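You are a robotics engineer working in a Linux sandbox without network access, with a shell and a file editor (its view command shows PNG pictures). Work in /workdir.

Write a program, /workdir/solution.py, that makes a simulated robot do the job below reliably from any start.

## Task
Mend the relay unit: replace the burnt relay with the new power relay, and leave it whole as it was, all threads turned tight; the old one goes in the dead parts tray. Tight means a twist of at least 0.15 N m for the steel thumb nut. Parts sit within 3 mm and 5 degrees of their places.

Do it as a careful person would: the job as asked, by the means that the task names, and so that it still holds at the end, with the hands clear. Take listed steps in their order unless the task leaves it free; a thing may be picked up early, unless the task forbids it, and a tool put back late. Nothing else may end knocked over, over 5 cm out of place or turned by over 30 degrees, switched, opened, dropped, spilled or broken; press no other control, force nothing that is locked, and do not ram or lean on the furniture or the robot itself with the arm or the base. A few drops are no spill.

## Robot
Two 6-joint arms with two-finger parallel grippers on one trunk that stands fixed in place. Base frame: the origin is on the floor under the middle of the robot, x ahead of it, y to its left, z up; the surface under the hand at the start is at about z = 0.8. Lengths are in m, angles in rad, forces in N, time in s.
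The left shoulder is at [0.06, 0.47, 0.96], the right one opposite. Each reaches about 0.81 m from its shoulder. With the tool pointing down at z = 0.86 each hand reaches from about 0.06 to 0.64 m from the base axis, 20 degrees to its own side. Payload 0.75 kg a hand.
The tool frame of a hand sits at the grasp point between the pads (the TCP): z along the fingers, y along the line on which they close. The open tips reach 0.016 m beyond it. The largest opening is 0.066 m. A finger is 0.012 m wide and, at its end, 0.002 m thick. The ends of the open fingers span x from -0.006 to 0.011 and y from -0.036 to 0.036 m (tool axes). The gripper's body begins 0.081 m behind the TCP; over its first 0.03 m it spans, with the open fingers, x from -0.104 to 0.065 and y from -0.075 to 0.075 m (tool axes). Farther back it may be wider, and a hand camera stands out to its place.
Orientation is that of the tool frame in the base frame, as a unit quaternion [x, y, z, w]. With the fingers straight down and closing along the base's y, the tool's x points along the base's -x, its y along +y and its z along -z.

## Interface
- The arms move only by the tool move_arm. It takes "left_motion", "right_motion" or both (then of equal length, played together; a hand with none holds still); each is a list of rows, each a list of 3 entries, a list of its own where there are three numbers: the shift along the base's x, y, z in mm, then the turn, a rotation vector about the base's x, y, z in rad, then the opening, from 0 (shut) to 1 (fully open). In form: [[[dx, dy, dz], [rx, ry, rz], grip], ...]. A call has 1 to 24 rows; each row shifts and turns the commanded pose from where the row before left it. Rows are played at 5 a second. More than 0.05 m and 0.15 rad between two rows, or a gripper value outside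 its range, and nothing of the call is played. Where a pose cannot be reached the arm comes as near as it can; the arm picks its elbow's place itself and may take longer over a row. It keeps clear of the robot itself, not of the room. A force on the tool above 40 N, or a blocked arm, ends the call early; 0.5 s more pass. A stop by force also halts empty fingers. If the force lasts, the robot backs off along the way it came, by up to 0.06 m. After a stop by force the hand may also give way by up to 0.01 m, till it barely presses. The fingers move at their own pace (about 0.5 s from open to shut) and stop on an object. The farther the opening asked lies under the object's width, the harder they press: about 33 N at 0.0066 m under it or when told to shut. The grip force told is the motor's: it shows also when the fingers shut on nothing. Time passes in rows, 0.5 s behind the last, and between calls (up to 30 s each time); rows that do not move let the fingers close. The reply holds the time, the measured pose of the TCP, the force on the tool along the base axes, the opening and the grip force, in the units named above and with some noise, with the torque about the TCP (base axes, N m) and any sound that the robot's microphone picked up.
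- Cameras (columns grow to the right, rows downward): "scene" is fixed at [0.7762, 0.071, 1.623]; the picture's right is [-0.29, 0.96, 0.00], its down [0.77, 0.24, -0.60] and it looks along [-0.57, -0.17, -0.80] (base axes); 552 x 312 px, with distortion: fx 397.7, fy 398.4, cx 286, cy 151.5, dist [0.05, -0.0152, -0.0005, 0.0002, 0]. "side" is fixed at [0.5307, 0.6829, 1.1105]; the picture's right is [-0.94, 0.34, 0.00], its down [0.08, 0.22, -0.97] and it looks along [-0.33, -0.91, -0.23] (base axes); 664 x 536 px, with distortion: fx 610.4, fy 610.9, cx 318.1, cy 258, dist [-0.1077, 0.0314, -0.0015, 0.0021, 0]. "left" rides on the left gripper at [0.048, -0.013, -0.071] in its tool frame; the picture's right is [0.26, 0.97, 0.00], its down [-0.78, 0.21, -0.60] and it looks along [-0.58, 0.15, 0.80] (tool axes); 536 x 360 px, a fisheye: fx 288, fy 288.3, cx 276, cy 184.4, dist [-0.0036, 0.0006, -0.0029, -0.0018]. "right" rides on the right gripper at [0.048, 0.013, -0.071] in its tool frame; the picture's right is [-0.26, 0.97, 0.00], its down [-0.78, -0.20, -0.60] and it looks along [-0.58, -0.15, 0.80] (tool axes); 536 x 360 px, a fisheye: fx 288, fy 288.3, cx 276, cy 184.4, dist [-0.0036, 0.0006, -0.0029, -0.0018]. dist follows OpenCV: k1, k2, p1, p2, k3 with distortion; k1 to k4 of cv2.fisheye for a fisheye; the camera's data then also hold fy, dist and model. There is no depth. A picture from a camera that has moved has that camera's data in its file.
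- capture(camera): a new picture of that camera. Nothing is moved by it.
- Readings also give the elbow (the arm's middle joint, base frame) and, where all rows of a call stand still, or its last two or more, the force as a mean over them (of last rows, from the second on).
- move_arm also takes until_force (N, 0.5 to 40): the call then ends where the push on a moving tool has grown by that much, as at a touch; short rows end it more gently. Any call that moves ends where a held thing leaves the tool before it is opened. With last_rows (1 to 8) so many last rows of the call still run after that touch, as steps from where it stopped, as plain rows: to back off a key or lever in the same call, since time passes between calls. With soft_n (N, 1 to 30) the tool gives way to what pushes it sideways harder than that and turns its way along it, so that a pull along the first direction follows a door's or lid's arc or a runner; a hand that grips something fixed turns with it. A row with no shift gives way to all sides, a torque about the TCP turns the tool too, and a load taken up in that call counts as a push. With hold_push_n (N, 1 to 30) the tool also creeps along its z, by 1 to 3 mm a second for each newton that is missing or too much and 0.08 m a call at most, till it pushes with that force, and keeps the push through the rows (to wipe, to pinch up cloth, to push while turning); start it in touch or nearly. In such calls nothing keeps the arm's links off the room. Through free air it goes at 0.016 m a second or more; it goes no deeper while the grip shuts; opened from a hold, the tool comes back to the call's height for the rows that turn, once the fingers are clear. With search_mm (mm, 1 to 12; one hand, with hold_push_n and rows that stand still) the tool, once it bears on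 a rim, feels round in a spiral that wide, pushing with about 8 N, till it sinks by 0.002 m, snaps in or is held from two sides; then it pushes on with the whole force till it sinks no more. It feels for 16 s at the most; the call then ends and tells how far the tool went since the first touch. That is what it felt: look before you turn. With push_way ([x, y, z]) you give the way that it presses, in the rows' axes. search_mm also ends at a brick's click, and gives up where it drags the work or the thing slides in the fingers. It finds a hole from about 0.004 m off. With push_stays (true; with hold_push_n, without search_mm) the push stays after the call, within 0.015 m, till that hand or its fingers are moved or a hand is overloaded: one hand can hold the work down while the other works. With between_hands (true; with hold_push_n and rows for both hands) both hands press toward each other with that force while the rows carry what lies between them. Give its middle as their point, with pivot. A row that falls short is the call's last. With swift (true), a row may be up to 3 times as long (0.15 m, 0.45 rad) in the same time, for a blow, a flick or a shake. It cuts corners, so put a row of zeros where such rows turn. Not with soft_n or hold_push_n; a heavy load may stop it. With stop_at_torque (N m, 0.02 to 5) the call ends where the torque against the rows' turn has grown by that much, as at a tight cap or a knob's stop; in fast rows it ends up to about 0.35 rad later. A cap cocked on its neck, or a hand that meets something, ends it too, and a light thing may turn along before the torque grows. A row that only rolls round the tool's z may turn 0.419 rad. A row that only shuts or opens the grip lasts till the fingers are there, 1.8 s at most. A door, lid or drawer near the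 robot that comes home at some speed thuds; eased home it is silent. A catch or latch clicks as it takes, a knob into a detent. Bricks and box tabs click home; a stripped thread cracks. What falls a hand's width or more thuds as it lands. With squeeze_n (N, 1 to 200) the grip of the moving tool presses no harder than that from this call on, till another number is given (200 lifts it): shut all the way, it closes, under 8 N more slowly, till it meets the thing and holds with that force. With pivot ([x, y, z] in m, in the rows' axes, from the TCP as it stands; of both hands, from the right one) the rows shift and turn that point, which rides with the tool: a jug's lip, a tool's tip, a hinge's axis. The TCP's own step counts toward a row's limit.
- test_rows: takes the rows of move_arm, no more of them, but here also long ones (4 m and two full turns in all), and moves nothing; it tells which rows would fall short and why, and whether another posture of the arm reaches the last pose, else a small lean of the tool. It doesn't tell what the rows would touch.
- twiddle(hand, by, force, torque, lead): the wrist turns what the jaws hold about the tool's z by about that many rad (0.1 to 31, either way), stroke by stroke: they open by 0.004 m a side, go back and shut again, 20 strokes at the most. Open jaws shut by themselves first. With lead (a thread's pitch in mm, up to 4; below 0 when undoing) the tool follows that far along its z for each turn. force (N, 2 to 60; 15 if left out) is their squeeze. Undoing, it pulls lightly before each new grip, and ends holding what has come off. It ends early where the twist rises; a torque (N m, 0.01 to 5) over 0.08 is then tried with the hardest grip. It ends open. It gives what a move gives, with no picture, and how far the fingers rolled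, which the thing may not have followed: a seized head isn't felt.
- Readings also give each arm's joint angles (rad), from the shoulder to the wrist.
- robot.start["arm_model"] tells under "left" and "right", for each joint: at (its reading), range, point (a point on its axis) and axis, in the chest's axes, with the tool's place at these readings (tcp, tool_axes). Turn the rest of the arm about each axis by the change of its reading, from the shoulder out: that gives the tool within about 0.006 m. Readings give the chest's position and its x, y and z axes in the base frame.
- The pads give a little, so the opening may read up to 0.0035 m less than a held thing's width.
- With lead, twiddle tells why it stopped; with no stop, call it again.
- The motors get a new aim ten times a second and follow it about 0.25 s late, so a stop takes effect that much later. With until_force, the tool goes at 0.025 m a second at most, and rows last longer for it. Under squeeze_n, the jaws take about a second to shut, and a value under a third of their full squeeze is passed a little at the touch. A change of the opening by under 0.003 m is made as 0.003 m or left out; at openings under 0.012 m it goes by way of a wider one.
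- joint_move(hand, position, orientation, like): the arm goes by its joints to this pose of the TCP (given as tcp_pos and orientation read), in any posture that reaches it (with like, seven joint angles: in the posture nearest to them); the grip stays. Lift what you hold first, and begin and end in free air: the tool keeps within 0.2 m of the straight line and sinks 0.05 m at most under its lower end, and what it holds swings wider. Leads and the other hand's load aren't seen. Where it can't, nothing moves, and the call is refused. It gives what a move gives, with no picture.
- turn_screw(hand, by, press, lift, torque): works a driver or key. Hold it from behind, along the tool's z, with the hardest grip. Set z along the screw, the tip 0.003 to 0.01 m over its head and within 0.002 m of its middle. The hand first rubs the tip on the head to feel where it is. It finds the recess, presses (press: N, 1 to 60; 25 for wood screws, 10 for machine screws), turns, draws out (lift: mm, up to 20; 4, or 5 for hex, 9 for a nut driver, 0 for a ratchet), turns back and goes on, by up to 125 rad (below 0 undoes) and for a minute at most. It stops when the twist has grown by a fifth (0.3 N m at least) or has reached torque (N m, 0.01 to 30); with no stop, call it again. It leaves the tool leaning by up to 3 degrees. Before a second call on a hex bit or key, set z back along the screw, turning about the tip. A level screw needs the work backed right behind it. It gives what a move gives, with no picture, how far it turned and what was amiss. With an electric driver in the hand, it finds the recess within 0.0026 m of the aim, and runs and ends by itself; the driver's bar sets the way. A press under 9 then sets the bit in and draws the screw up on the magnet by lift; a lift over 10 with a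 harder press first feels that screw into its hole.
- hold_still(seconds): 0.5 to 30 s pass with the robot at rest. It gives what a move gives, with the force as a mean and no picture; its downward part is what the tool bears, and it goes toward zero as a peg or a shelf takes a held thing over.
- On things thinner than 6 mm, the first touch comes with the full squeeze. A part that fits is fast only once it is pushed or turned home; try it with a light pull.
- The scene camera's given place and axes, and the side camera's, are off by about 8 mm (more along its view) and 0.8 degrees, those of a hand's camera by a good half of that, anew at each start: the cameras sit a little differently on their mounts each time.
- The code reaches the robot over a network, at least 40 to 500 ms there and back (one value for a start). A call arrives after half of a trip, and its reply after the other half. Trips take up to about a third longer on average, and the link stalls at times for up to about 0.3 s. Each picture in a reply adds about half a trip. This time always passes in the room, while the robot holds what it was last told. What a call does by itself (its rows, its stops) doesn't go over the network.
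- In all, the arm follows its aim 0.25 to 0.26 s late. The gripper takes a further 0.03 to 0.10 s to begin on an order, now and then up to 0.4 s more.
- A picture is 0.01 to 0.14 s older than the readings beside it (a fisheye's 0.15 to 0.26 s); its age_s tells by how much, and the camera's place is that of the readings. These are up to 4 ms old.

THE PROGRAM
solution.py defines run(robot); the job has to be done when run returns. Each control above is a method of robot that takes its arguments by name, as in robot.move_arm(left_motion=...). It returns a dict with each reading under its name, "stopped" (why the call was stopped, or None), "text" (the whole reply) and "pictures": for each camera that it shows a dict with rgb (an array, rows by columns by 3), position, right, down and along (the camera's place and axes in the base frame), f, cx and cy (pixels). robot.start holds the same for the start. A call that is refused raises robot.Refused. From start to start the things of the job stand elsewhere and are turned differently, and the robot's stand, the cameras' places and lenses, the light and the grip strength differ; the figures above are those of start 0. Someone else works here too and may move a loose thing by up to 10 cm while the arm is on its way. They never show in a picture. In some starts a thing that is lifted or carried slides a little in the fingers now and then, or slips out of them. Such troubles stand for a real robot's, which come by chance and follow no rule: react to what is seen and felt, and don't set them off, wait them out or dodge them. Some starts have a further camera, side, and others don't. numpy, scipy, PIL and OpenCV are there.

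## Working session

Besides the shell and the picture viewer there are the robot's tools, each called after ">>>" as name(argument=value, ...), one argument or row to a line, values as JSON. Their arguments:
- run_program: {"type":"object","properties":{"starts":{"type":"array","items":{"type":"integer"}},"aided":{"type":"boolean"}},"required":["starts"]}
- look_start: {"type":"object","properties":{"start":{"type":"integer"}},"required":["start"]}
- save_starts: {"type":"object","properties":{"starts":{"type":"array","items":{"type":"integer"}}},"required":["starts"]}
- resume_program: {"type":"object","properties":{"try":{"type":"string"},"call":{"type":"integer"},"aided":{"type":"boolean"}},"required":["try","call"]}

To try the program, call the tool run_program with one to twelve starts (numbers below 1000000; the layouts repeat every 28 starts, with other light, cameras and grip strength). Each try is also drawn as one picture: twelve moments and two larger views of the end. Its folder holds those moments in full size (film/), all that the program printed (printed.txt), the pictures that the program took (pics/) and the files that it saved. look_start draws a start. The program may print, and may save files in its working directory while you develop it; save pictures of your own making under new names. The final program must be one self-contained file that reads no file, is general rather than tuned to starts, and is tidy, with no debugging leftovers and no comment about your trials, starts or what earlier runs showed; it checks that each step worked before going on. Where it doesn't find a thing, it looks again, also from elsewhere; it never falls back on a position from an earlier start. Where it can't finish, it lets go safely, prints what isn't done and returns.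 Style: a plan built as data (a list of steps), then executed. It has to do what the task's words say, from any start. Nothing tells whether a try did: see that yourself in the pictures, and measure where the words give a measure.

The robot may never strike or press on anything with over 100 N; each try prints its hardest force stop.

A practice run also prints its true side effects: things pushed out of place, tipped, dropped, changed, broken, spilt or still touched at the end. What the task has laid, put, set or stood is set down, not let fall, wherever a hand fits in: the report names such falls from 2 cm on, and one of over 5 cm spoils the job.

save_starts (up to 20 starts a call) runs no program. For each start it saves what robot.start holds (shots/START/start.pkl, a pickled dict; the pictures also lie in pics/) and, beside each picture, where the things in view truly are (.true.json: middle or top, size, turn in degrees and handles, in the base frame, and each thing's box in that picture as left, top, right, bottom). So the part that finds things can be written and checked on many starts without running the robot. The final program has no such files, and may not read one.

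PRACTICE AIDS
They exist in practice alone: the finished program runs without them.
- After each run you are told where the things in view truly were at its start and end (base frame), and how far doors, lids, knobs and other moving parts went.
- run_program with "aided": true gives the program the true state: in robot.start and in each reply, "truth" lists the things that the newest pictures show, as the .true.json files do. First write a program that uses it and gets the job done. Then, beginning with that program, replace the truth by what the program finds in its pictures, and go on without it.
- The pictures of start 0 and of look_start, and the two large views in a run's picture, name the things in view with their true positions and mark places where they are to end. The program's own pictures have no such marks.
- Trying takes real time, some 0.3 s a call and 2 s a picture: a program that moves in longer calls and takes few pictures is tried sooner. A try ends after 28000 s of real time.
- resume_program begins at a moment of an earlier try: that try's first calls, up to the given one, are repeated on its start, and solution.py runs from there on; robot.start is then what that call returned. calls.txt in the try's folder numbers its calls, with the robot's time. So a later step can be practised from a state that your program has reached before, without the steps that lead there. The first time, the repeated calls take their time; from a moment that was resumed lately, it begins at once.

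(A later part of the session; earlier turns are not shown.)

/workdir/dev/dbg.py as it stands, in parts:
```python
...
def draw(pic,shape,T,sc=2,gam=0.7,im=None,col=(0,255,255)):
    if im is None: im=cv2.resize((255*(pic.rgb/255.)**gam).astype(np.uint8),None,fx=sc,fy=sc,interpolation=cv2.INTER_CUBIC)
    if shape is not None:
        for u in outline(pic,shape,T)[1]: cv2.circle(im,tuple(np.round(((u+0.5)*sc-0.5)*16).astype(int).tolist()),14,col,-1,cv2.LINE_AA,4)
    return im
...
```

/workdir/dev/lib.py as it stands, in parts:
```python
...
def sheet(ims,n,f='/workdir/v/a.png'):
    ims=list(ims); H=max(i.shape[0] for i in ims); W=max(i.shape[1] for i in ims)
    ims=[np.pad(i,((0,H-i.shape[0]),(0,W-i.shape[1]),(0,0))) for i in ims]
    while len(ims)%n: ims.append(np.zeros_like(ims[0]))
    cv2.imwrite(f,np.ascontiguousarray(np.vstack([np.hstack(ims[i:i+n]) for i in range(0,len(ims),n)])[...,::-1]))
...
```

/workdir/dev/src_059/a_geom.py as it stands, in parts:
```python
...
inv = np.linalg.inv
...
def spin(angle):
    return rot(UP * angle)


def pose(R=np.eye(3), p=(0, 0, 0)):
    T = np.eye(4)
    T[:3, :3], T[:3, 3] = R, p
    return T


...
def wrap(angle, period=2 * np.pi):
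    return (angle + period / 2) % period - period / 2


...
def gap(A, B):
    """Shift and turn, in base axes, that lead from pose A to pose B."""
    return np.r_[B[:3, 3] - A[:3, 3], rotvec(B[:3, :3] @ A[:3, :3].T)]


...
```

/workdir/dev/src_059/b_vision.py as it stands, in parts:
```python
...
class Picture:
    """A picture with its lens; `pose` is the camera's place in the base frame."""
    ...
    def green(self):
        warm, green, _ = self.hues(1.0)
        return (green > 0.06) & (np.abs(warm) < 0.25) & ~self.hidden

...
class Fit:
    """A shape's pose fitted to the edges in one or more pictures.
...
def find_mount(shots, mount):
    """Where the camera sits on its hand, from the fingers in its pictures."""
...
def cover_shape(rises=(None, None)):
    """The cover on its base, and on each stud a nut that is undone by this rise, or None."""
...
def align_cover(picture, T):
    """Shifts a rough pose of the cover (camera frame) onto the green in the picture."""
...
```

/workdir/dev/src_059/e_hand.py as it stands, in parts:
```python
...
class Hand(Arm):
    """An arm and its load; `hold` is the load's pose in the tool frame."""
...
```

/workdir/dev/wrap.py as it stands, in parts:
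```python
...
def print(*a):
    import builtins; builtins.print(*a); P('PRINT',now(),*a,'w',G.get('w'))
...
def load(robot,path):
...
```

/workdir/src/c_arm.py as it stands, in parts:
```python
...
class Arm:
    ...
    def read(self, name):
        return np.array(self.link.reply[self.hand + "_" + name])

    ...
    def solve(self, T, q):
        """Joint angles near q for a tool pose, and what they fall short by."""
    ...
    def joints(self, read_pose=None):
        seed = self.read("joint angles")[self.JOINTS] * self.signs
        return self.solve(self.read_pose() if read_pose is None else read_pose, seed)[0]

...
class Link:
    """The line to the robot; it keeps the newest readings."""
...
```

```bash
cd /workdir; cat > /tmp/t1.py <<'E'
exec(open('/workdir/dev/lib.py').read())
from PIL import Image
ims=[np.array(Image.open('/workdir/runs/061_start55/pics/%03d_left.png'%k).convert('RGB')) for k in (31,35,39,43,46,50)]
sheet(ims,3)
E
python3 /tmp/t1.py; cat runs/061_start55/pics/031_left.json; sed -n 1,45p runs/061_start55/calls.txt | cut -c1-150; ls dev; grep -n "^def \|^class " src/b_vision*.py
```

```text
{"position": [0.3263, 0.0814, 1.0513], "right": [0.625, 0.7807, 0.005], "down": [0.6328, -0.5103, 0.5823], "along": [0.4571, -0.3608, -0.813], "f": 288.0, "cx": 276.0, "cy": 184.4, "fy": 288.3, "dist": [-0.0036, 0.0006, -0.0029, -0.0018], "model": "fisheye", "age_s": 0.203}1 3.9 s move_arm
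2 7.9 s move_arm
3 8.1 s capture
4 12.0 s move_arm
5 13.1 s hold_still
6 13.2 s capture
7 16.4 s move_arm
8 17.5 s hold_still
9 17.6 s capture
10 22.7 s move_arm
11 23.8 s hold_still
12 23.9 s capture
13 27.6 s move_arm
14 28.8 s hold_still
15 28.9 s capture
16 31.6 s move_arm
17 32.7 s hold_still
18 32.8 s capture
19 34.9 s move_arm
20 36.0 s hold_still
21 36.1 s capture
22 43.4 s move_arm
23 47.1 s move_arm
24 48.2 s hold_still
25 48.3 s capture
26 51.4 s move_arm
27 52.6 s hold_still
28 52.7 s capture
29 57.9 s move_arm
30 59.0 s hold_still
31 59.2 s capture
32 62.9 s move_arm
33 64.0 s hold_still
34 64.1 s capture
35 66.8 s move_arm
36 68.0 s hold_still
37 68.1 s capture
38 70.2 s move_arm
39 71.3 s hold_still
40 71.5 s capture
41 77.6 s move_arm
42 77.7 s capture
43 81.7 s move_arm
44 82.8 s hold_still
45 82.9 s capture
an1.py
an10.py
an11.py
an12.py
an13.py
an14.py
an15.py
an16.py
an17.py
an18.py
an19.py
an2.py
an20.py
an21.py
an22.py
an23.py
an24.py
an25.py
an26.py
an27.py
an28.py
an29.py
an3.py
an30.py
an31.py
an32.py
an33.py
an34.py
an35.py
an4.py
an5.py
an6.py
an7.py
an8.py
an9.py
base0.py
brown_cases.pkl
bundle.py
chk.py
dbg.py
e1.py
e10.py
e11.py
e12.py
e13.py
e14.py
e15.py
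e16.py
e17.py
e2.py
e20.py
e3.py
e4.py
e5.py
e6.py
e7.py
e8.py
e9.py
ed.py
final_056.py
final_059.py
he005.pkl
k.py
kin.py
lib.py
lint.py
mk_brown.py
open.pkl
pk.py
plot.py
plug_exp.py
relay_ref.pkl
res005.pkl
res005b.pkl
src_033
src_040
src_043
src_045
src_047
src_050
src_051
src_056
src_059
t_brown.py
t_brown2.py
t_flat.py
t_nut.py
t_place.py
t_proud.py
t_refit.py
t_relay.py
truth.py
v0.py
v1.py
wrap.py
x.py
x_drop.py
x_seat.py
x_twist.py
src/b_vision.py:4:def camera_pose(data):
src/b_vision.py:9:class Picture:
src/b_vision.py:131:def grown(mask, radius):
src/b_vision.py:138:class Shape:
src/b_vision.py:209:def outline(picture, shape, T):
src/b_vision.py:218:class Fit:
src/b_vision.py:259:def best_fit(shape, views, guesses, spread, reaches=(8, 5, 3, 2, 2)):
src/b_vision.py:263:def finger_edges(width):
src/b_vision.py:275:def finger_mask(picture, mount, width, margin):
src/b_vision.py:289:def find_mount(shots, mount):
src/b_vision.py:314:def cover_shape(rises=(None, None)):
src/b_vision.py:328:def nut_shape():
src/b_vision.py:335:def tray_shape():
src/b_vision.py:344:def holder_shape():
src/b_vision.py:351:def blobs(mask, least):
src/b_vision.py:358:def spot_flat(picture, shape, level, near, span):
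src/b_vision.py:384:def fit_tumbled(shots, shape, turns, ground, step, reaches, guesses=()):
src/b_vision.py:402:def steel_contrast(shots, points):
src/b_vision.py:413:def grid(point, span, step):
src/b_vision.py:419:def spot_cover(picture, shape):
src/b_vision.py:439:def align_cover(picture, T):
src/b_vision.py:462:def add_relay(shape, x=0, y=0, z=0, label=True):
src/b_vision.py:473:def relay_shape(label=True):
src/b_vision.py:481:def open_shape(contents):
src/b_vision2.py:8:def relay_skin():
src/b_vision2.py:27:def patches_of(picture, part, near, radius):
src/b_vision2.py:38:def meeting_point(pictures, pixels, near):
src/b_vision2.py:46:def paint_maps(picture, blob):
src/b_vision2.py:61:def match_new(pictures, patches, near):
src/b_vision2.py:93:def match_burnt(pictures, patches, near):
src/b_vision2.py:103:def shade(picture, T, y0, y1):
src/b_vision2.py:110:class Bench:
```

View /workdir/v/a.png

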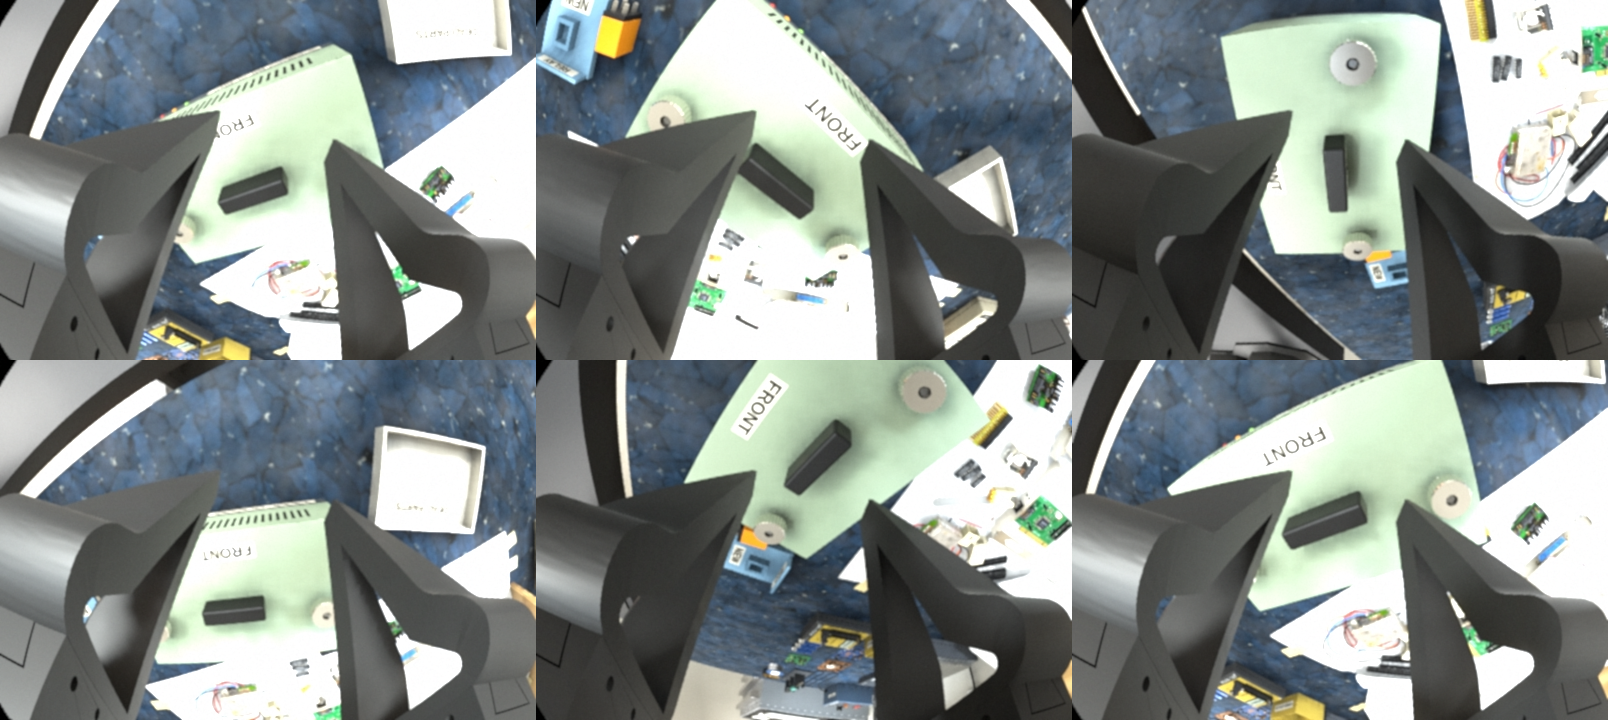

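```bash
cd /workdir; sed -n 1,460p src/b_vision.py; cat dev/dbg.py
```

```text
# ---------------------------------------------------------------- pictures

def camera_pose(data):
    axes = np.array([data["right"], data["down"], data["along"]]).T
    return pose(rot(rotvec(axes)), data["position"])


class Picture:
    """A picture with its lens; `pose` is the camera's place in the base frame."""

    def __init__(self, data):
        self.rgb = data["rgb"]
        self.size = np.array(self.rgb.shape[1::-1])
        self.focal = np.array([data["f"], data.get("fy", data["f"])])
        self.centre = np.array([data["cx"], data["cy"]])
        self.dist = np.array(data.get("dist", np.zeros(5)), float)
        self.fisheye = data.get("model") == "fisheye"
        self.smooth = cv2.GaussianBlur(self.rgb.astype(np.float32), (0, 0), 0.6)
        self.pose = camera_pose(data)
        self.hidden = np.zeros(self.rgb.shape[:2], bool)
        self.grey = np.zeros(3)

    def project(self, points):
        """Pixels of points given in the camera's frame."""
        k, xy, z = self.dist, points[..., :2], points[..., 2:]
        if self.fisheye:
            r = norm(xy, axis=-1, keepdims=True) + 1e-12
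            t = np.minimum(np.arctan2(r, z), 1.45)
            s = t * t
            flat = xy / r * t * (1 + s * (k[0] + s * (k[1] + s * (k[2] + s * k[3]))))
        else:
            flat = np.clip(xy / np.maximum(z, 1e-3), -1.2, 1.2)
            s = (flat * flat).sum(-1, keepdims=True)
            skew = 2 * (flat @ k[[3, 2]])[..., None]
            flat = flat * (1 + s * (k[0] + s * (k[1] + s * k[4])) + skew) + s * k[[3, 2]]
        return flat * self.focal + self.centre

    def pixels(self, points):
        """Pixels of points given in the base frame."""
        return self.project(apply(inv(self.pose), points))

    def rays(self, pixels):
        """Directions of pixels, in the camera's frame."""
        flat = ((np.reshape(pixels, (-1, 2)) - self.centre) / self.focal)[:, None]
        lens = cv2.fisheye if self.fisheye else cv2
        flat = lens.undistortPoints(flat, np.eye(3), self.dist)[:, 0]
        return unit(np.c_[flat, np.ones(len(flat))])

    def on_level(self, pixels, z):
        """Where these pixels meet the level plane at height z."""
        rays, eye = self.rays(pixels) @ self.pose[:3, :3].T, self.pose[:3, 3]
        return eye + rays * (z - eye[2]) / np.minimum(rays[:, 2:], -0.02)

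    def inside(self, pixels, margin=4):
        ok = ((pixels > margin) & (pixels < self.size - 1 - margin)).all(-1)
        return ok & ~self.pick(self.hidden, pixels)

    def pick(self, image, pixels):
        index = np.clip(np.rint(pixels).astype(int), 0, self.size - 1)
        return image[index[..., 1], index[..., 0]]

    def colours(self, pixels):
        where = [pixels[..., 1], pixels[..., 0]]
        return np.stack([map_coordinates(self.smooth[..., c], where, order=1, mode="nearest")
                         for c in range(3)], -1)

    def edges(self, pixels, normals, reach):
        """Offset and strength of the likeliest edge along each normal."""
        offsets = np.arange(-reach - 1, reach + 1.01, 0.5)
        lines = pixels[:, None] + normals[:, None] * offsets[:, None]
        across = (normals[:, ::-1] * [-1, 1])[:, None]
        profile = sum(self.colours(lines + across * a) for a in (-1, 0, 1)) / 3
        slope = norm(profile[:, 2:] - profile[:, :-2], axis=2)
        before, here, after, offsets = slope[:, :-2], slope[:, 1:-1], slope[:, 2:], offsets[2:-2]
        merit = np.sqrt(here) * np.exp(-0.5 * (offsets / (0.8 * reach)) ** 2)
        merit *= (here >= before) & (here >= after)
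        best = np.arange(len(pixels)), merit.argmax(1)
        bend = np.minimum(before[best] - 2 * here[best] + after[best], -1e-6)
        fine = np.clip(0.25 * (before[best] - after[best]) / bend, -0.5, 0.5)
        return offsets[best[1]] + fine, here[best] * (merit[best] > 0)

    def grain(self, blur):
        """Per pixel, the slope's direction as a complex number of twice its angle; near 1 on a clear edge."""
        slopes = [cv2.Sobel(np.log(self.smooth + 15), cv2.CV_32F, i, 1 - i) / 8 for i in (1, 0)]
        squares = ((slopes[0] + 1j * slopes[1]) ** 2).mean(2)
        squares *= self.inside(np.indices(self.size).T) / (np.abs(squares) + 0.04 ** 2)
        return cv2.GaussianBlur(np.dstack([squares.real, squares.imag]), (0, 0), blur) @ [1, 1j]

    def silhouette(self, points):
        """Mask of the convex body with these outline points (camera frame)."""
        mask = np.zeros(self.rgb.shape[:2], np.uint8)
        hull = cv2.convexHull(np.rint(self.project(points)).astype(np.int32))
        return cv2.fillConvexPoly(mask, hull, 1)

    def hide(self, points, margin):
        """Masks the convex body with these outline points (base frame)."""
        self.hidden |= grown(self.silhouette(apply(inv(self.pose), points)), margin)

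    def balance(self, grey):
        """Takes the colour cast out, given the colours of something grey."""
        self.grey = np.log(np.median(grey, 0) + 3)

    def hues(self, blur):
        """Per pixel: red against blue, green against both, and brightness; all as logarithms."""
        r, g, b = (np.log(cv2.GaussianBlur(self.smooth, (0, 0), blur) + 3) - self.grey).transpose(2, 0, 1)
        return r - b, g - (r + b) / 2, g

    def green(self):
        warm, green, _ = self.hues(1.0)
        return (green > 0.06) & (np.abs(warm) < 0.25) & ~self.hidden

    def steel(self):
        warm, green, light = self.hues(0.8)
        return (np.abs(warm) < 0.25) & (np.abs(green) < 0.06) & (light > 0.3) & ~self.hidden

    def orange(self):
        """Orange, or the yellow that glare makes of it."""
        warm, green, _ = self.hues(0.4)
        glare = (warm / 2 + green > 0.12) & (self.smooth[..., 0] > 0.88 * self.smooth[..., 0].max())
        return (glare | (warm > 0.42) & (warm / 2 - green > 0.16)) & ~self.hidden

    def brown(self):
        """The dark, mottled brown of a burnt case."""
        warm, green, light = self.hues(0.8)
        dark = (warm > -0.15) & (warm < 0.9) & (light < 0.6) & ~self.hidden
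        reddish = dark & (warm > 0.1) & (warm / 2 - green > 0.035)
        return dark & (cv2.GaussianBlur(reddish * 1.0, (0, 0), 3) > 0.25)


def grown(mask, radius):
    disc = cv2.getStructuringElement(cv2.MORPH_ELLIPSE, (2 * radius + 1,) * 2)
    return cv2.dilate(mask.astype(np.uint8), disc) > 0


# ---------------------------------------------------------------- shapes

class Shape:
    """Edge points and convex solids of a thing, in its own frame; drawn in mm."""

    def __init__(self, step=3.0):
        self.step = step
        self.points, self.ways, self.solids = np.zeros((0, 3)), np.zeros((0, 3)), []

    def add(self, points, ways):
        self.points = np.vstack([self.points, points * MM])
        self.ways = np.vstack([self.ways, unit(ways)])
        return self

    def line(self, a, b):
        a, way = np.array(a, float), np.subtract(b, a)
        trim = min(1 / norm(way), 0.25)
        shares = np.linspace(trim, 1 - trim, max(2, int(norm(way) / self.step)))[:, None]
        return self.add(a + shares * way, way + 0 * shares)

    def loop(self, corners):
        for i, corner in enumerate(corners):
            self.line(corners[i - 1], corner)
        return self

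    def rect(self, x0, x1, y0, y1, z):
        return self.loop([(x0, y0, z), (x1, y0, z), (x1, y1, z), (x0, y1, z)])

    def ring(self, x, y, z, radius):
        count = max(12, int(2 * np.pi * radius / min(self.step, 2)))
        a = np.linspace(0, 2 * np.pi, count, endpoint=False)
        spokes = np.c_[np.cos(a), np.sin(a), 0 * a]
        return self.add([x, y, z] + radius * spokes, np.cross(UP, spokes))

    def block(self, x0, x1, y0, y1, z0, z1):
        limits = np.array([x1, y1, z1, -x0, -y0, -z0]) * MM
        self.solids.append((np.vstack([np.eye(3), -np.eye(3)]), limits))
        return self

    def drum(self, x, y, z0, z1, radius):
        a = np.linspace(0, 2 * np.pi, 16, endpoint=False)
        spokes = np.c_[np.cos(a), np.sin(a), 0 * a]
        limits = np.r_[spokes[:, :2] @ [x, y] + radius, z1, -z0] * MM
        self.solids.append((np.vstack([spokes, UP, -UP]), limits))
        return self

    def box(self, x0, x1, y0, y1, z0, z1):
        for x in (x0, x1):
            for y in (y0, y1):
                self.line((x, y, z0), (x, y, z1))
        self.rect(x0, x1, y0, y1, z0).rect(x0, x1, y0, y1, z1)
        return self.block(x0, x1, y0, y1, z0, z1)

    def room(self, points):
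        """At least how far each point is from the solids."""
        return np.min([(points @ normals.T - limits).max(1) for normals, limits in self.solids], 0)

    def resting(self, R, point):
        """The pose with this turn at which the shape's middle is over a point and its lowest edge level with it."""
        points = self.points @ R.T
        return pose(R, point - np.r_[(points.min(0) + points.max(0))[:2] / 2, points[:, 2].min()])

    def seen_from(self, eye):
        seen = np.ones(len(self.points), bool)
        for normals, limits in self.solids:
            room = limits - 0.4 * MM - self.points @ normals.T
            pace = (eye - self.points) @ normals.T
            share = room / np.where(np.abs(pace) < 1e-12, 1e-12, pace)
            enter, leave = np.where(pace < 0, share, 0), np.where(pace >= 0, share, 1)
            seen &= np.maximum(enter.max(1), 0) >= np.minimum(leave.min(1), 1)
        return seen


def outline(picture, shape, T):
    """Visible edge points of a shape at pose T (camera frame): index, pixel, normal."""
    points = apply(T, shape.points)
    pixels = picture.project(points)
    along = picture.project(points + shape.ways @ T[:3, :3].T * 1e-4) - pixels
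    seen = np.flatnonzero(shape.seen_from(inv(T)[:3, 3]) & picture.inside(pixels))
    return seen, pixels[seen], unit(along[seen, ::-1] * [1, -1])


class Fit:
    """A shape's pose fitted to the edges in one or more pictures.

    `views` pairs each picture with its camera's pose in the frame of `guess`;
    `spread` tells how far the guess may be off: shifts, then turns, in the shape's axes.
    """

    def __init__(self, shape, views, guess, spread, reaches=(8, 5, 3, 2, 2)):
        self.pose, self.score, self.count = guess, 0.0, 0
        middle = shift(*shape.points.mean(0))
        prior = 0.25 / np.square(spread)
        for reach in reaches:
            marks = []
            for picture, camera in views:
                seen, pixels, normals = outline(picture, shape, inv(camera) @ self.pose)
                offsets, strength = picture.edges(pixels, normals, reach)
                marks.append((picture, inv(camera), shape.points[seen], normals,
                              pixels + normals * offsets[:, None], np.clip(strength / 8 - 0.4, 0, 1)))
            trust = np.concatenate([mark[5] for mark in marks])
            if len(trust) < 8:
                return
            for turn in range(4):
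                misses, J = map(np.concatenate, zip(*[self.misses(middle, *m[:5]) for m in marks]))
                weights = trust / (1 + (misses / max(0.45 * reach * 0.7 ** turn, 0.5)) ** 2) ** 2
                off = gap(np.eye(4), inv(guess @ middle) @ self.pose @ middle)
                self.information = J.T @ (J * weights[:, None]) + np.diag(prior)
                step = -np.linalg.solve(self.information, J.T @ (weights * misses) + prior * off)
                self.pose = self.pose @ middle @ moved(np.eye(4), step) @ inv(middle)
        self.good = (np.abs(misses) < 1) & (trust > 0.3)
        self.score, self.count = self.good.mean(), self.good.sum()

    def misses(self, middle, picture, to_camera, points, normals, marks):
        T = to_camera @ self.pose
        seen = apply(T, points)
        pixels = picture.project(seen)
        slopes = np.stack([((picture.project(seen + axis * 1e-5) - pixels) * normals).sum(1) / 1e-5
                           for axis in T[:3, :3].T], 1)
        J = np.c_[slopes, np.cross(points - middle[:3, 3], slopes)]
        return ((pixels - marks) * normals).sum(1), J


def best_fit(shape, views, guesses, spread, reaches=(8, 5, 3, 2, 2)):
    return max((Fit(shape, views, guess, spread, reaches) for guess in guesses), key=lambda fit: fit.score)


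def finger_edges(width):
    """The sharp edges of both fingers that the hand's camera sees, in the tool frame."""
    shape = Shape(2.0)
    for side in (-1, 1):
        y, flip = side * width / MM / 2, np.array([1, side, 1])
        near, far = np.array([9.13, y, 16.1]), np.array([-1.37, y, 15.9])
        shape.line(near, far)
        shape.line(near, near + 27 * flip * [0.174, 0.513, -1])
        shape.line(far, far + 37 * flip * [-0.353, 0.096, -1])
    return shape


def finger_mask(picture, mount, width, margin):
    """The pixels that the fingers cover."""
    sections = np.array([[(9.3, 0, 16.2), (9.3, 2, 16.2), (-1.5, 2, 16), (-1.5, 0, 16)],
                         [(16.5, 3.9, -25), (16.5, 22, -25), (-16, 22, -25), (-16, 3.9, -25)],
                         [(25, 10, -66), (25, 45, -66), (-31, 45, -66), (-31, 7.8, -66)]])
    shares, mask = np.linspace(0, 1, 6)[:, None, None, None], 0
    for side in (-1, 1):
        finger = (sections * MM + [0, width / 2, 0]) * [1, side, 1]
        for corners in (finger[:2].reshape(-1, 3), finger[1:].reshape(-1, 3)):
            hull = (corners[:, None] * shares + corners * (1 - shares)).reshape(-1, 3)
            mask = mask | picture.silhouette(apply(inv(mount), hull))
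    return grown(mask, margin)


def find_mount(shots, mount):
    """Where the camera sits on its hand, from the fingers in its pictures."""
    shapes = [finger_edges(shot.width) for shot in shots]
    for span, step, blur in ((18, 2.0, 3.0), (3, 0.75, 1.2)):
        ticks = np.arange(-span, span + 0.01, step) * MM
        tries = np.stack(np.meshgrid(ticks, ticks, ticks), -1).reshape(-1, 3)
        merit = 0
        for shot, shape in zip(shots, shapes):
            grey = np.log(cv2.GaussianBlur(shot.smooth.mean(2), (0, 0), blur) + 15)
            slopes = np.dstack([cv2.Sobel(grey, cv2.CV_32F, 1, 0), cv2.Sobel(grey, cv2.CV_32F, 0, 1)])
            seen, _, normals = outline(shot, shape, inv(mount))
            points = apply(inv(mount), shape.points[seen[::2]]) - (tries @ mount[:3, :3])[:, None]
            across = (shot.pick(slopes, shot.project(points)) * normals[::2]).sum(-1)
            merit = merit + np.minimum(np.abs(across) * blur, 1.5).sum(1)
        mount = shift(*tries[merit.argmax()]) @ mount
    views = [(shot, mount) for shot in shots]
    fit = Fit(shapes[0], views, np.eye(4), [0.003] * 3 + [0.003] * 3, (4, 3, 2, 2))
    return inv(fit.pose) @ mount, fit.score


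STUDS = [(-70, 12), (70, 12)]
COVER_HULL = Shape(10).box(-90, 90, -60, 60, 24, 85).points
COMPASS = [(0, 0, 0), (1, 0, 0), (-1, 0, 0), (0, 1, 0), (0, -1, 0)]


def cover_shape(rises=(None, None)):
    """The cover on its base, and on each stud a nut that is undone by this rise, or None."""
    shape = Shape().box(-90, 90, -60, 60, 24, 85).rect(-22, 22, -50, -38, 85.2)
    shape.rect(-23, 23, -6.2, 6.2, 104.8).rect(-23.5, 23.5, -6.2, 6.2, 85.1)
    shape.block(-23, 23, -6, 6, 85, 104.6).block(-90, 90, -60, 60, 0, 25)
    for (x, y), rise in zip(STUDS, rises):
        if rise is None:
            shape.ring(x, y, 85.1, 4).drum(x, y, 85, 97, 3)
        else:
            top = 99.9 + rise / MM
            shape.ring(x, y, top, 11.6).ring(x, y, top, 3.3).drum(x, y, 85, top, 11.6)
    return shape


def nut_shape():
    shape = Shape(1.5).drum(0, 0, 5, 15, 11.6).drum(0, 0, 0, 5, 7.1)
    for z, radius in ((15, 11.6), (15, 3.4), (4.8, 11.8), (4.8, 7.1), (0, 7.2), (0, 3.3)):
        shape.ring(0, 0, z, radius)
    return shape


def tray_shape():
    shape = Shape().rect(-65, 65, -50, 50, 24).rect(-65, 65, -50, 50, 0)
    shape.rect(-61.3, 61.3, -46, 46, 24).rect(-61.3, 61.3, -46, 46, 4.8).block(-65, 65, -50, 50, 0, 4.8)
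    for side in (-1, 1):
        shape.block(*sorted((side * 61.3, side * 65)), -50, 50, 0, 24)
        shape.block(-65, 65, *sorted((side * 46, side * 50)), 0, 24)
    return shape


def holder_shape():
    """The new relay's holder: a plate with a label, a pocket and a wall."""
    shape = Shape().rect(-40, 40, -40, 40, 8).block(-40, 40, -40, 40, 0, 8).rect(-22, 22, -36, -21, 8.1)
    shape.rect(-13.5, 13.5, -13.5, 13.5, 20).rect(-8.5, 8.5, -9.4, 9.4, 20).block(-13.5, 13.5, -13.5, 13.5, 8, 20)
    return shape.rect(-40, 40, 36, 40, 28).block(-40, 40, 36, 40, 8, 28)


def blobs(mask, least):
    """The pixels of each patch of a mask, largest first."""
    count, labels, stats, _ = cv2.connectedComponentsWithStats(mask.astype(np.uint8))
    order = [i for i in np.argsort(-stats[:, 4]) if i and stats[i, 4] >= least]
    return [np.argwhere(labels == i)[:, ::-1].astype(float) for i in order]


def spot_flat(picture, shape, level, near, span):
    """Poses around a rough one at which the shape's edges at this level suit the picture."""
    step = 0.002
    flat = np.flatnonzero((np.abs(shape.points[:, 2] - level) < MM) & (np.abs(shape.ways[:, 2]) < 0.1))
    flat = flat[::len(flat) // 80 + 1]
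    rim, reach = int(norm(shape.points[flat, :2], axis=1).max() / step) + 2, int(span / step)
    ticks = np.arange(-reach - rim, reach + rim + 1) * step
    ground = np.stack(np.meshgrid(ticks, ticks, level, indexing="ij"), -1)[:, :, 0] + near[:3, 3]
    pixels = picture.pixels(ground)
    grey = cv2.GaussianBlur(np.log(picture.colours(pixels).mean(2) + 15), (0, 0), 1.0)
    slopes = np.dstack(np.gradient(grey)) * picture.inside(pixels, 8)[..., None]
    slopes /= norm(slopes, axis=2, keepdims=True) + 0.04
    found, side = [], 2 * reach + 1
    for turn in np.radians(np.arange(-90, 90, 4)):
        R, merit = spin(heading(near) + turn), 0
        for point, way in zip(shape.points[flat] @ R.T, shape.ways[flat] @ R.T):
            i, j = np.rint(point[:2] / step).astype(int) + rim
            window = slopes[i:i + side, j:j + side]
            merit = merit + np.abs(window @ [way[1], -way[0]]) - np.abs(window @ way[:2])
        for _ in range(3):
            i, j = np.unravel_index(merit.argmax(), merit.shape)
            found.append((merit[i, j], pose(R, ground[i + rim, j + rim] - UP * level)))
            merit[max(i - 5, 0):i + 6, max(j - 5, 0):j + 6] = -np.inf
    return [T for _, T in sorted(found, key=lambda item: -item[0])[:6]]


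def fit_tumbled(shots, shape, turns, ground, step, reaches, guesses=()):
    """The best fit of a shape that rests, with one of these turns, on one of these points of ground."""
    poses, middle = [shape.resting(R, np.zeros(3)) for R in turns], ground.mean(0)
    merits = np.zeros((len(poses), len(ground)))
    for shot in shots:
        eye = shot.pose[:3, 3] - middle
        grain = shot.grain(0.4 * step * shot.focal[0] / norm(eye))
        for merit, T in zip(merits, poses):
            seen = np.flatnonzero(shape.seen_from(apply(inv(T), eye)))
            seen = seen[np.linspace(0, len(seen) - 1, 30).astype(int)]
            points, ways = apply(T, shape.points[seen]), shape.ways[seen] @ T[:3, :3].T
            along = unit(shot.pixels(points + middle + ways * MM) - shot.pixels(points + middle)) @ [1, 1j]
            merit -= (shot.pick(grain, shot.pixels(points + ground[:, None])) / along ** 2).real.mean(1)
    guesses = [shift(*ground[merits[i].argmax()]) @ poses[i] for i in np.argsort(-merits.max(1))[:10]] + list(guesses)
    fits = [Fit(shape, [(shot, shot.pose) for shot in shots], T, [step] * 3 + [0.1] * 3, reaches) for T in guesses]
    return max(fits, key=lambda fit: fit.score ** 2 * fit.count)


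def steel_contrast(shots, points):
    """By how much the share of steel is greater within a body's outline than round it."""
    counts = np.zeros((2, 2))
    for shot in shots:
        inside, steel = shot.silhouette(apply(inv(shot.pose), points)) > 0, shot.steel()
        zones = inside, grown(inside, 7) & ~grown(inside, 2)
        counts += [[steel[zone].sum(), (~shot.hidden[zone]).sum()] for zone in zones]
    within, around = counts[:, 0] / (counts[:, 1] + 1)
    return within - around


def grid(point, span, step):
    """A level square of points around this one."""
    ticks = np.arange(-span, span + step / 2, step)
    return point + np.stack(np.meshgrid(ticks, ticks, 0), -1).reshape(-1, 3)


def spot_cover(picture, shape):
    """The cover's pose from the green in a picture, wherever it is; None if it does not show."""
    green = cv2.morphologyEx(picture.green().astype(np.uint8), cv2.MORPH_OPEN, np.ones((3, 3)))
    guesses, merit = [], np.where(picture.hidden, 0, green * 2.0 - 1)
    for blob in blobs(green, 150)[:2]:
        x, y, _ = np.median(picture.on_level(blob, BENCH + 0.07), 0)
        for turn in np.radians(np.arange(0, 180, 10)):
            def overlap(place):
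                T = inv(picture.pose) @ pose(spin(turn), place)
                return (merit * picture.silhouette(apply(T, COVER_HULL))).sum()
            place = np.array([x, y, BENCH])
            for stride in (0.024, 0.012, 0.006, 0.003):
                place = max((place + stride * np.array(way) for way in COMPASS), key=overlap)
            guesses.append((overlap(place), turn, place))
    guesses = [pose(spin(turn + flip), place) for flip in (0, np.pi)
               for _, turn, place in sorted(guesses, key=lambda guess: -guess[0])[:3]]
    spread = [0.01, 0.01, 0.003, 0.01, 0.01, 0.1]
    return best_fit(shape, [(picture, picture.pose)], guesses, spread, (5, 3, 2, 2)) if guesses else None


def align_cover(picture, T):
    """Shifts a rough pose of the cover (camera frame) onto the green in the picture."""
    green = np.where(picture.hidden, 0, picture.green() * 2 - 1).astype(np.float32)[::2, ::2]
    best = (-np.inf,)
    for scale in (0.92, 0.96, 1, 1.04, 1.08):
        for turn in (-0.14, -0.07, 0, 0.07, 0.14):
            guess = pose(T[:3, :3] @ spin(turn), T[:3, 3] * scale)
            mask = np.zeros(np.add(green.shape, 80), np.uint8)
            corners = np.rint(picture.project(apply(guess, COVER_HULL)) / 2 + 40).astype(np.int32)
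            cv2.fillConvexPoly(mask, cv2.convexHull(corners), 1)
            match = cv2.matchTemplate(mask.astype(np.float32), green, cv2.TM_CCORR)
            _, merit, _, place = cv2.minMaxLoc(match)
            if merit > best[0]:
                best = merit, guess, 80 - 2 * np.array(place)
    _, guess, pixels = best
    middle = apply(guess, [0, 0, 0.085])
    ray = picture.rays(picture.project(middle) + pixels)[0]
    return pose(rot(np.cross(unit(middle), ray))) @ guess


SOCKETS = [(-48, -28), (0, -28), (48, -28)]


# ---- development helpers
import pickle,os
np.set_printoptions(precision=2, suppress=True, linewidth=200)
_f=open('log.txt','a')
def P(*a): _f.write(" ".join(map(str,a))+"\n"); _f.flush()
def draw(pic,shape,T,sc=2,gam=0.7,im=None,col=(0,255,255)):
    if im is None: im=cv2.resize((255*(pic.rgb/255.)**gam).astype(np.uint8),None,fx=sc,fy=sc,interpolation=cv2.INTER_CUBIC)
    if shape is not None:
        for u in outline(pic,shape,T)[1]: cv2.circle(im,tuple(np.round(((u+0.5)*sc-0.5)*16).astype(int).tolist()),14,col,-1,cv2.LINE_AA,4)
    return im
def save(name,im): cv2.imwrite(name+'.png',np.ascontiguousarray(im[...,::-1]))
def things(r,name): return [t for t in r['truth'] if t['name']==name and 'centre' in t]
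def show(A,tag=''):
    r=A.link.reply; h=A.hand
    P(tag,'t',r['time'],'p',A.tool[:3,3]*1000,'F',r[h+'_force'],'T',r[h+'_wrist_torque'],'w',r[h+'_gripper_width'],r[h+'_grip_force'],'roll',r[h+'_joint angles'][6],r['stopped'],extra(r))
def extra(r):
    return [l for l in r['text'].split('\n') if not l.startswith(('time:','left_','right_','chest ','left joints','right joints'))]
def keep(name,**k): pickle.dump(k,open(name+'.pkl','wb'))
def armstate(A): return {k:v for k,v in A.__dict__.items() if k!='link'}
def restore(L,d):
    A=Arm.__new__(Arm); A.__dict__.update(d); A.link=L; return A
```

```bash
cd /workdir; cat > dev/t_cal.py <<'E'
exec(open('/workdir/dev/lib.py').read())
import json
from PIL import Image
def load_cal(run,hand,start,first=0):
    st=pickle.load(open('/workdir/shots/%d/start.pkl'%start,'rb'))
    class R: pass
    r=R(); r.start=st; L=Link(r); A=Hand(L,hand)
    fs=sorted(glob.glob('/workdir/runs/%s/pics/*_%s.png'%(run,hand)))[1:][first:first+6]
    shots=[]
    seed=A.joints()
    for f in fs:
        d=json.load(open(f[:-3]+'json')); d['rgb']=np.array(Image.open(f).convert('RGB'))
        s=Picture(d); T=s.pose@inv(A.read_mount)
        best=None
        for r6 in (-2,0,2):
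            q,e=A.solve(T,np.r_[seed[:5],r6])
            if best is None or e<best[1]-1e-4: best=q,e
        q=best[0]; q[5]=wrap(q[5]); s.joints=q; s.width=0.0396; shots.append(s)
    return A,shots
if __name__=='__main__':
    A,shots=load_cal('061_start55','left',55)
    anchor=pose(spin(np.radians(-108.4)),[0.4027,0.0015,0.8]); shape=cover_shape((0,0))
    mount,score=find_mount(shots,A.read_mount); print(score,gap(A.read_mount,mount))
    A.mount=mount; ims=[]
    for shot in map(A.place,shots):
        guesses=[inv(shot.pose)@anchor]
        for _ in range(2): guesses.append(align_cover(shot,guesses[-1]))
        fits=[Fit(shape,[(shot,np.eye(4))],g,[0.02]*3+[0.2]*3,(10,6,4,2.5,2)) for g in guesses]
        print(np.exp(shot.grey),[(round(f.score,2),int(f.count)) for f in fits],shot.green().sum())
        im=draw(shot,shape,guesses[0],sc=1,gam=2,col=(255,0,0)); im=draw(shot,shape,max(fits,key=lambda f:f.score).pose,sc=1,im=im,col=(0,0,255))
        ims+=[im,np.dstack([shot.green()*255]*3).astype(np.uint8)]
    sheet(ims,4)
E
python3 dev/t_cal.py
```

```text
0.9465811965811965 [-0.  0. -0. -0.  0. -0.]
[92.99 93.85 90.95] [(np.float64(0.43), 121), (np.float64(0.48), 146), (np.float64(0.46), 162)] 15355
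[80.02 80.68 78.04] [(np.float64(0.47), 159), (np.float64(0.31), 84), (np.float64(0.28), 68)] 15672
[54.32 54.75 51.71] [(np.float64(0.35), 128), (np.float64(0.34), 124), (np.float64(0.34), 131)] 25293
[ 98.55 100.44  97.07] [(np.float64(0.47), 113), (np.float64(0.2), 55), (np.float64(0.39), 120)] 11366
[57.02 57.08 54.72] [(np.float64(0.35), 109), (np.float64(0.79), 239), (np.float64(0.79), 239)] 32821
[84.83 85.96 83.2 ] [(np.float64(0.29), 81), (np.float64(0.52), 187), (np.float64(0.18), 67)] 24582
```

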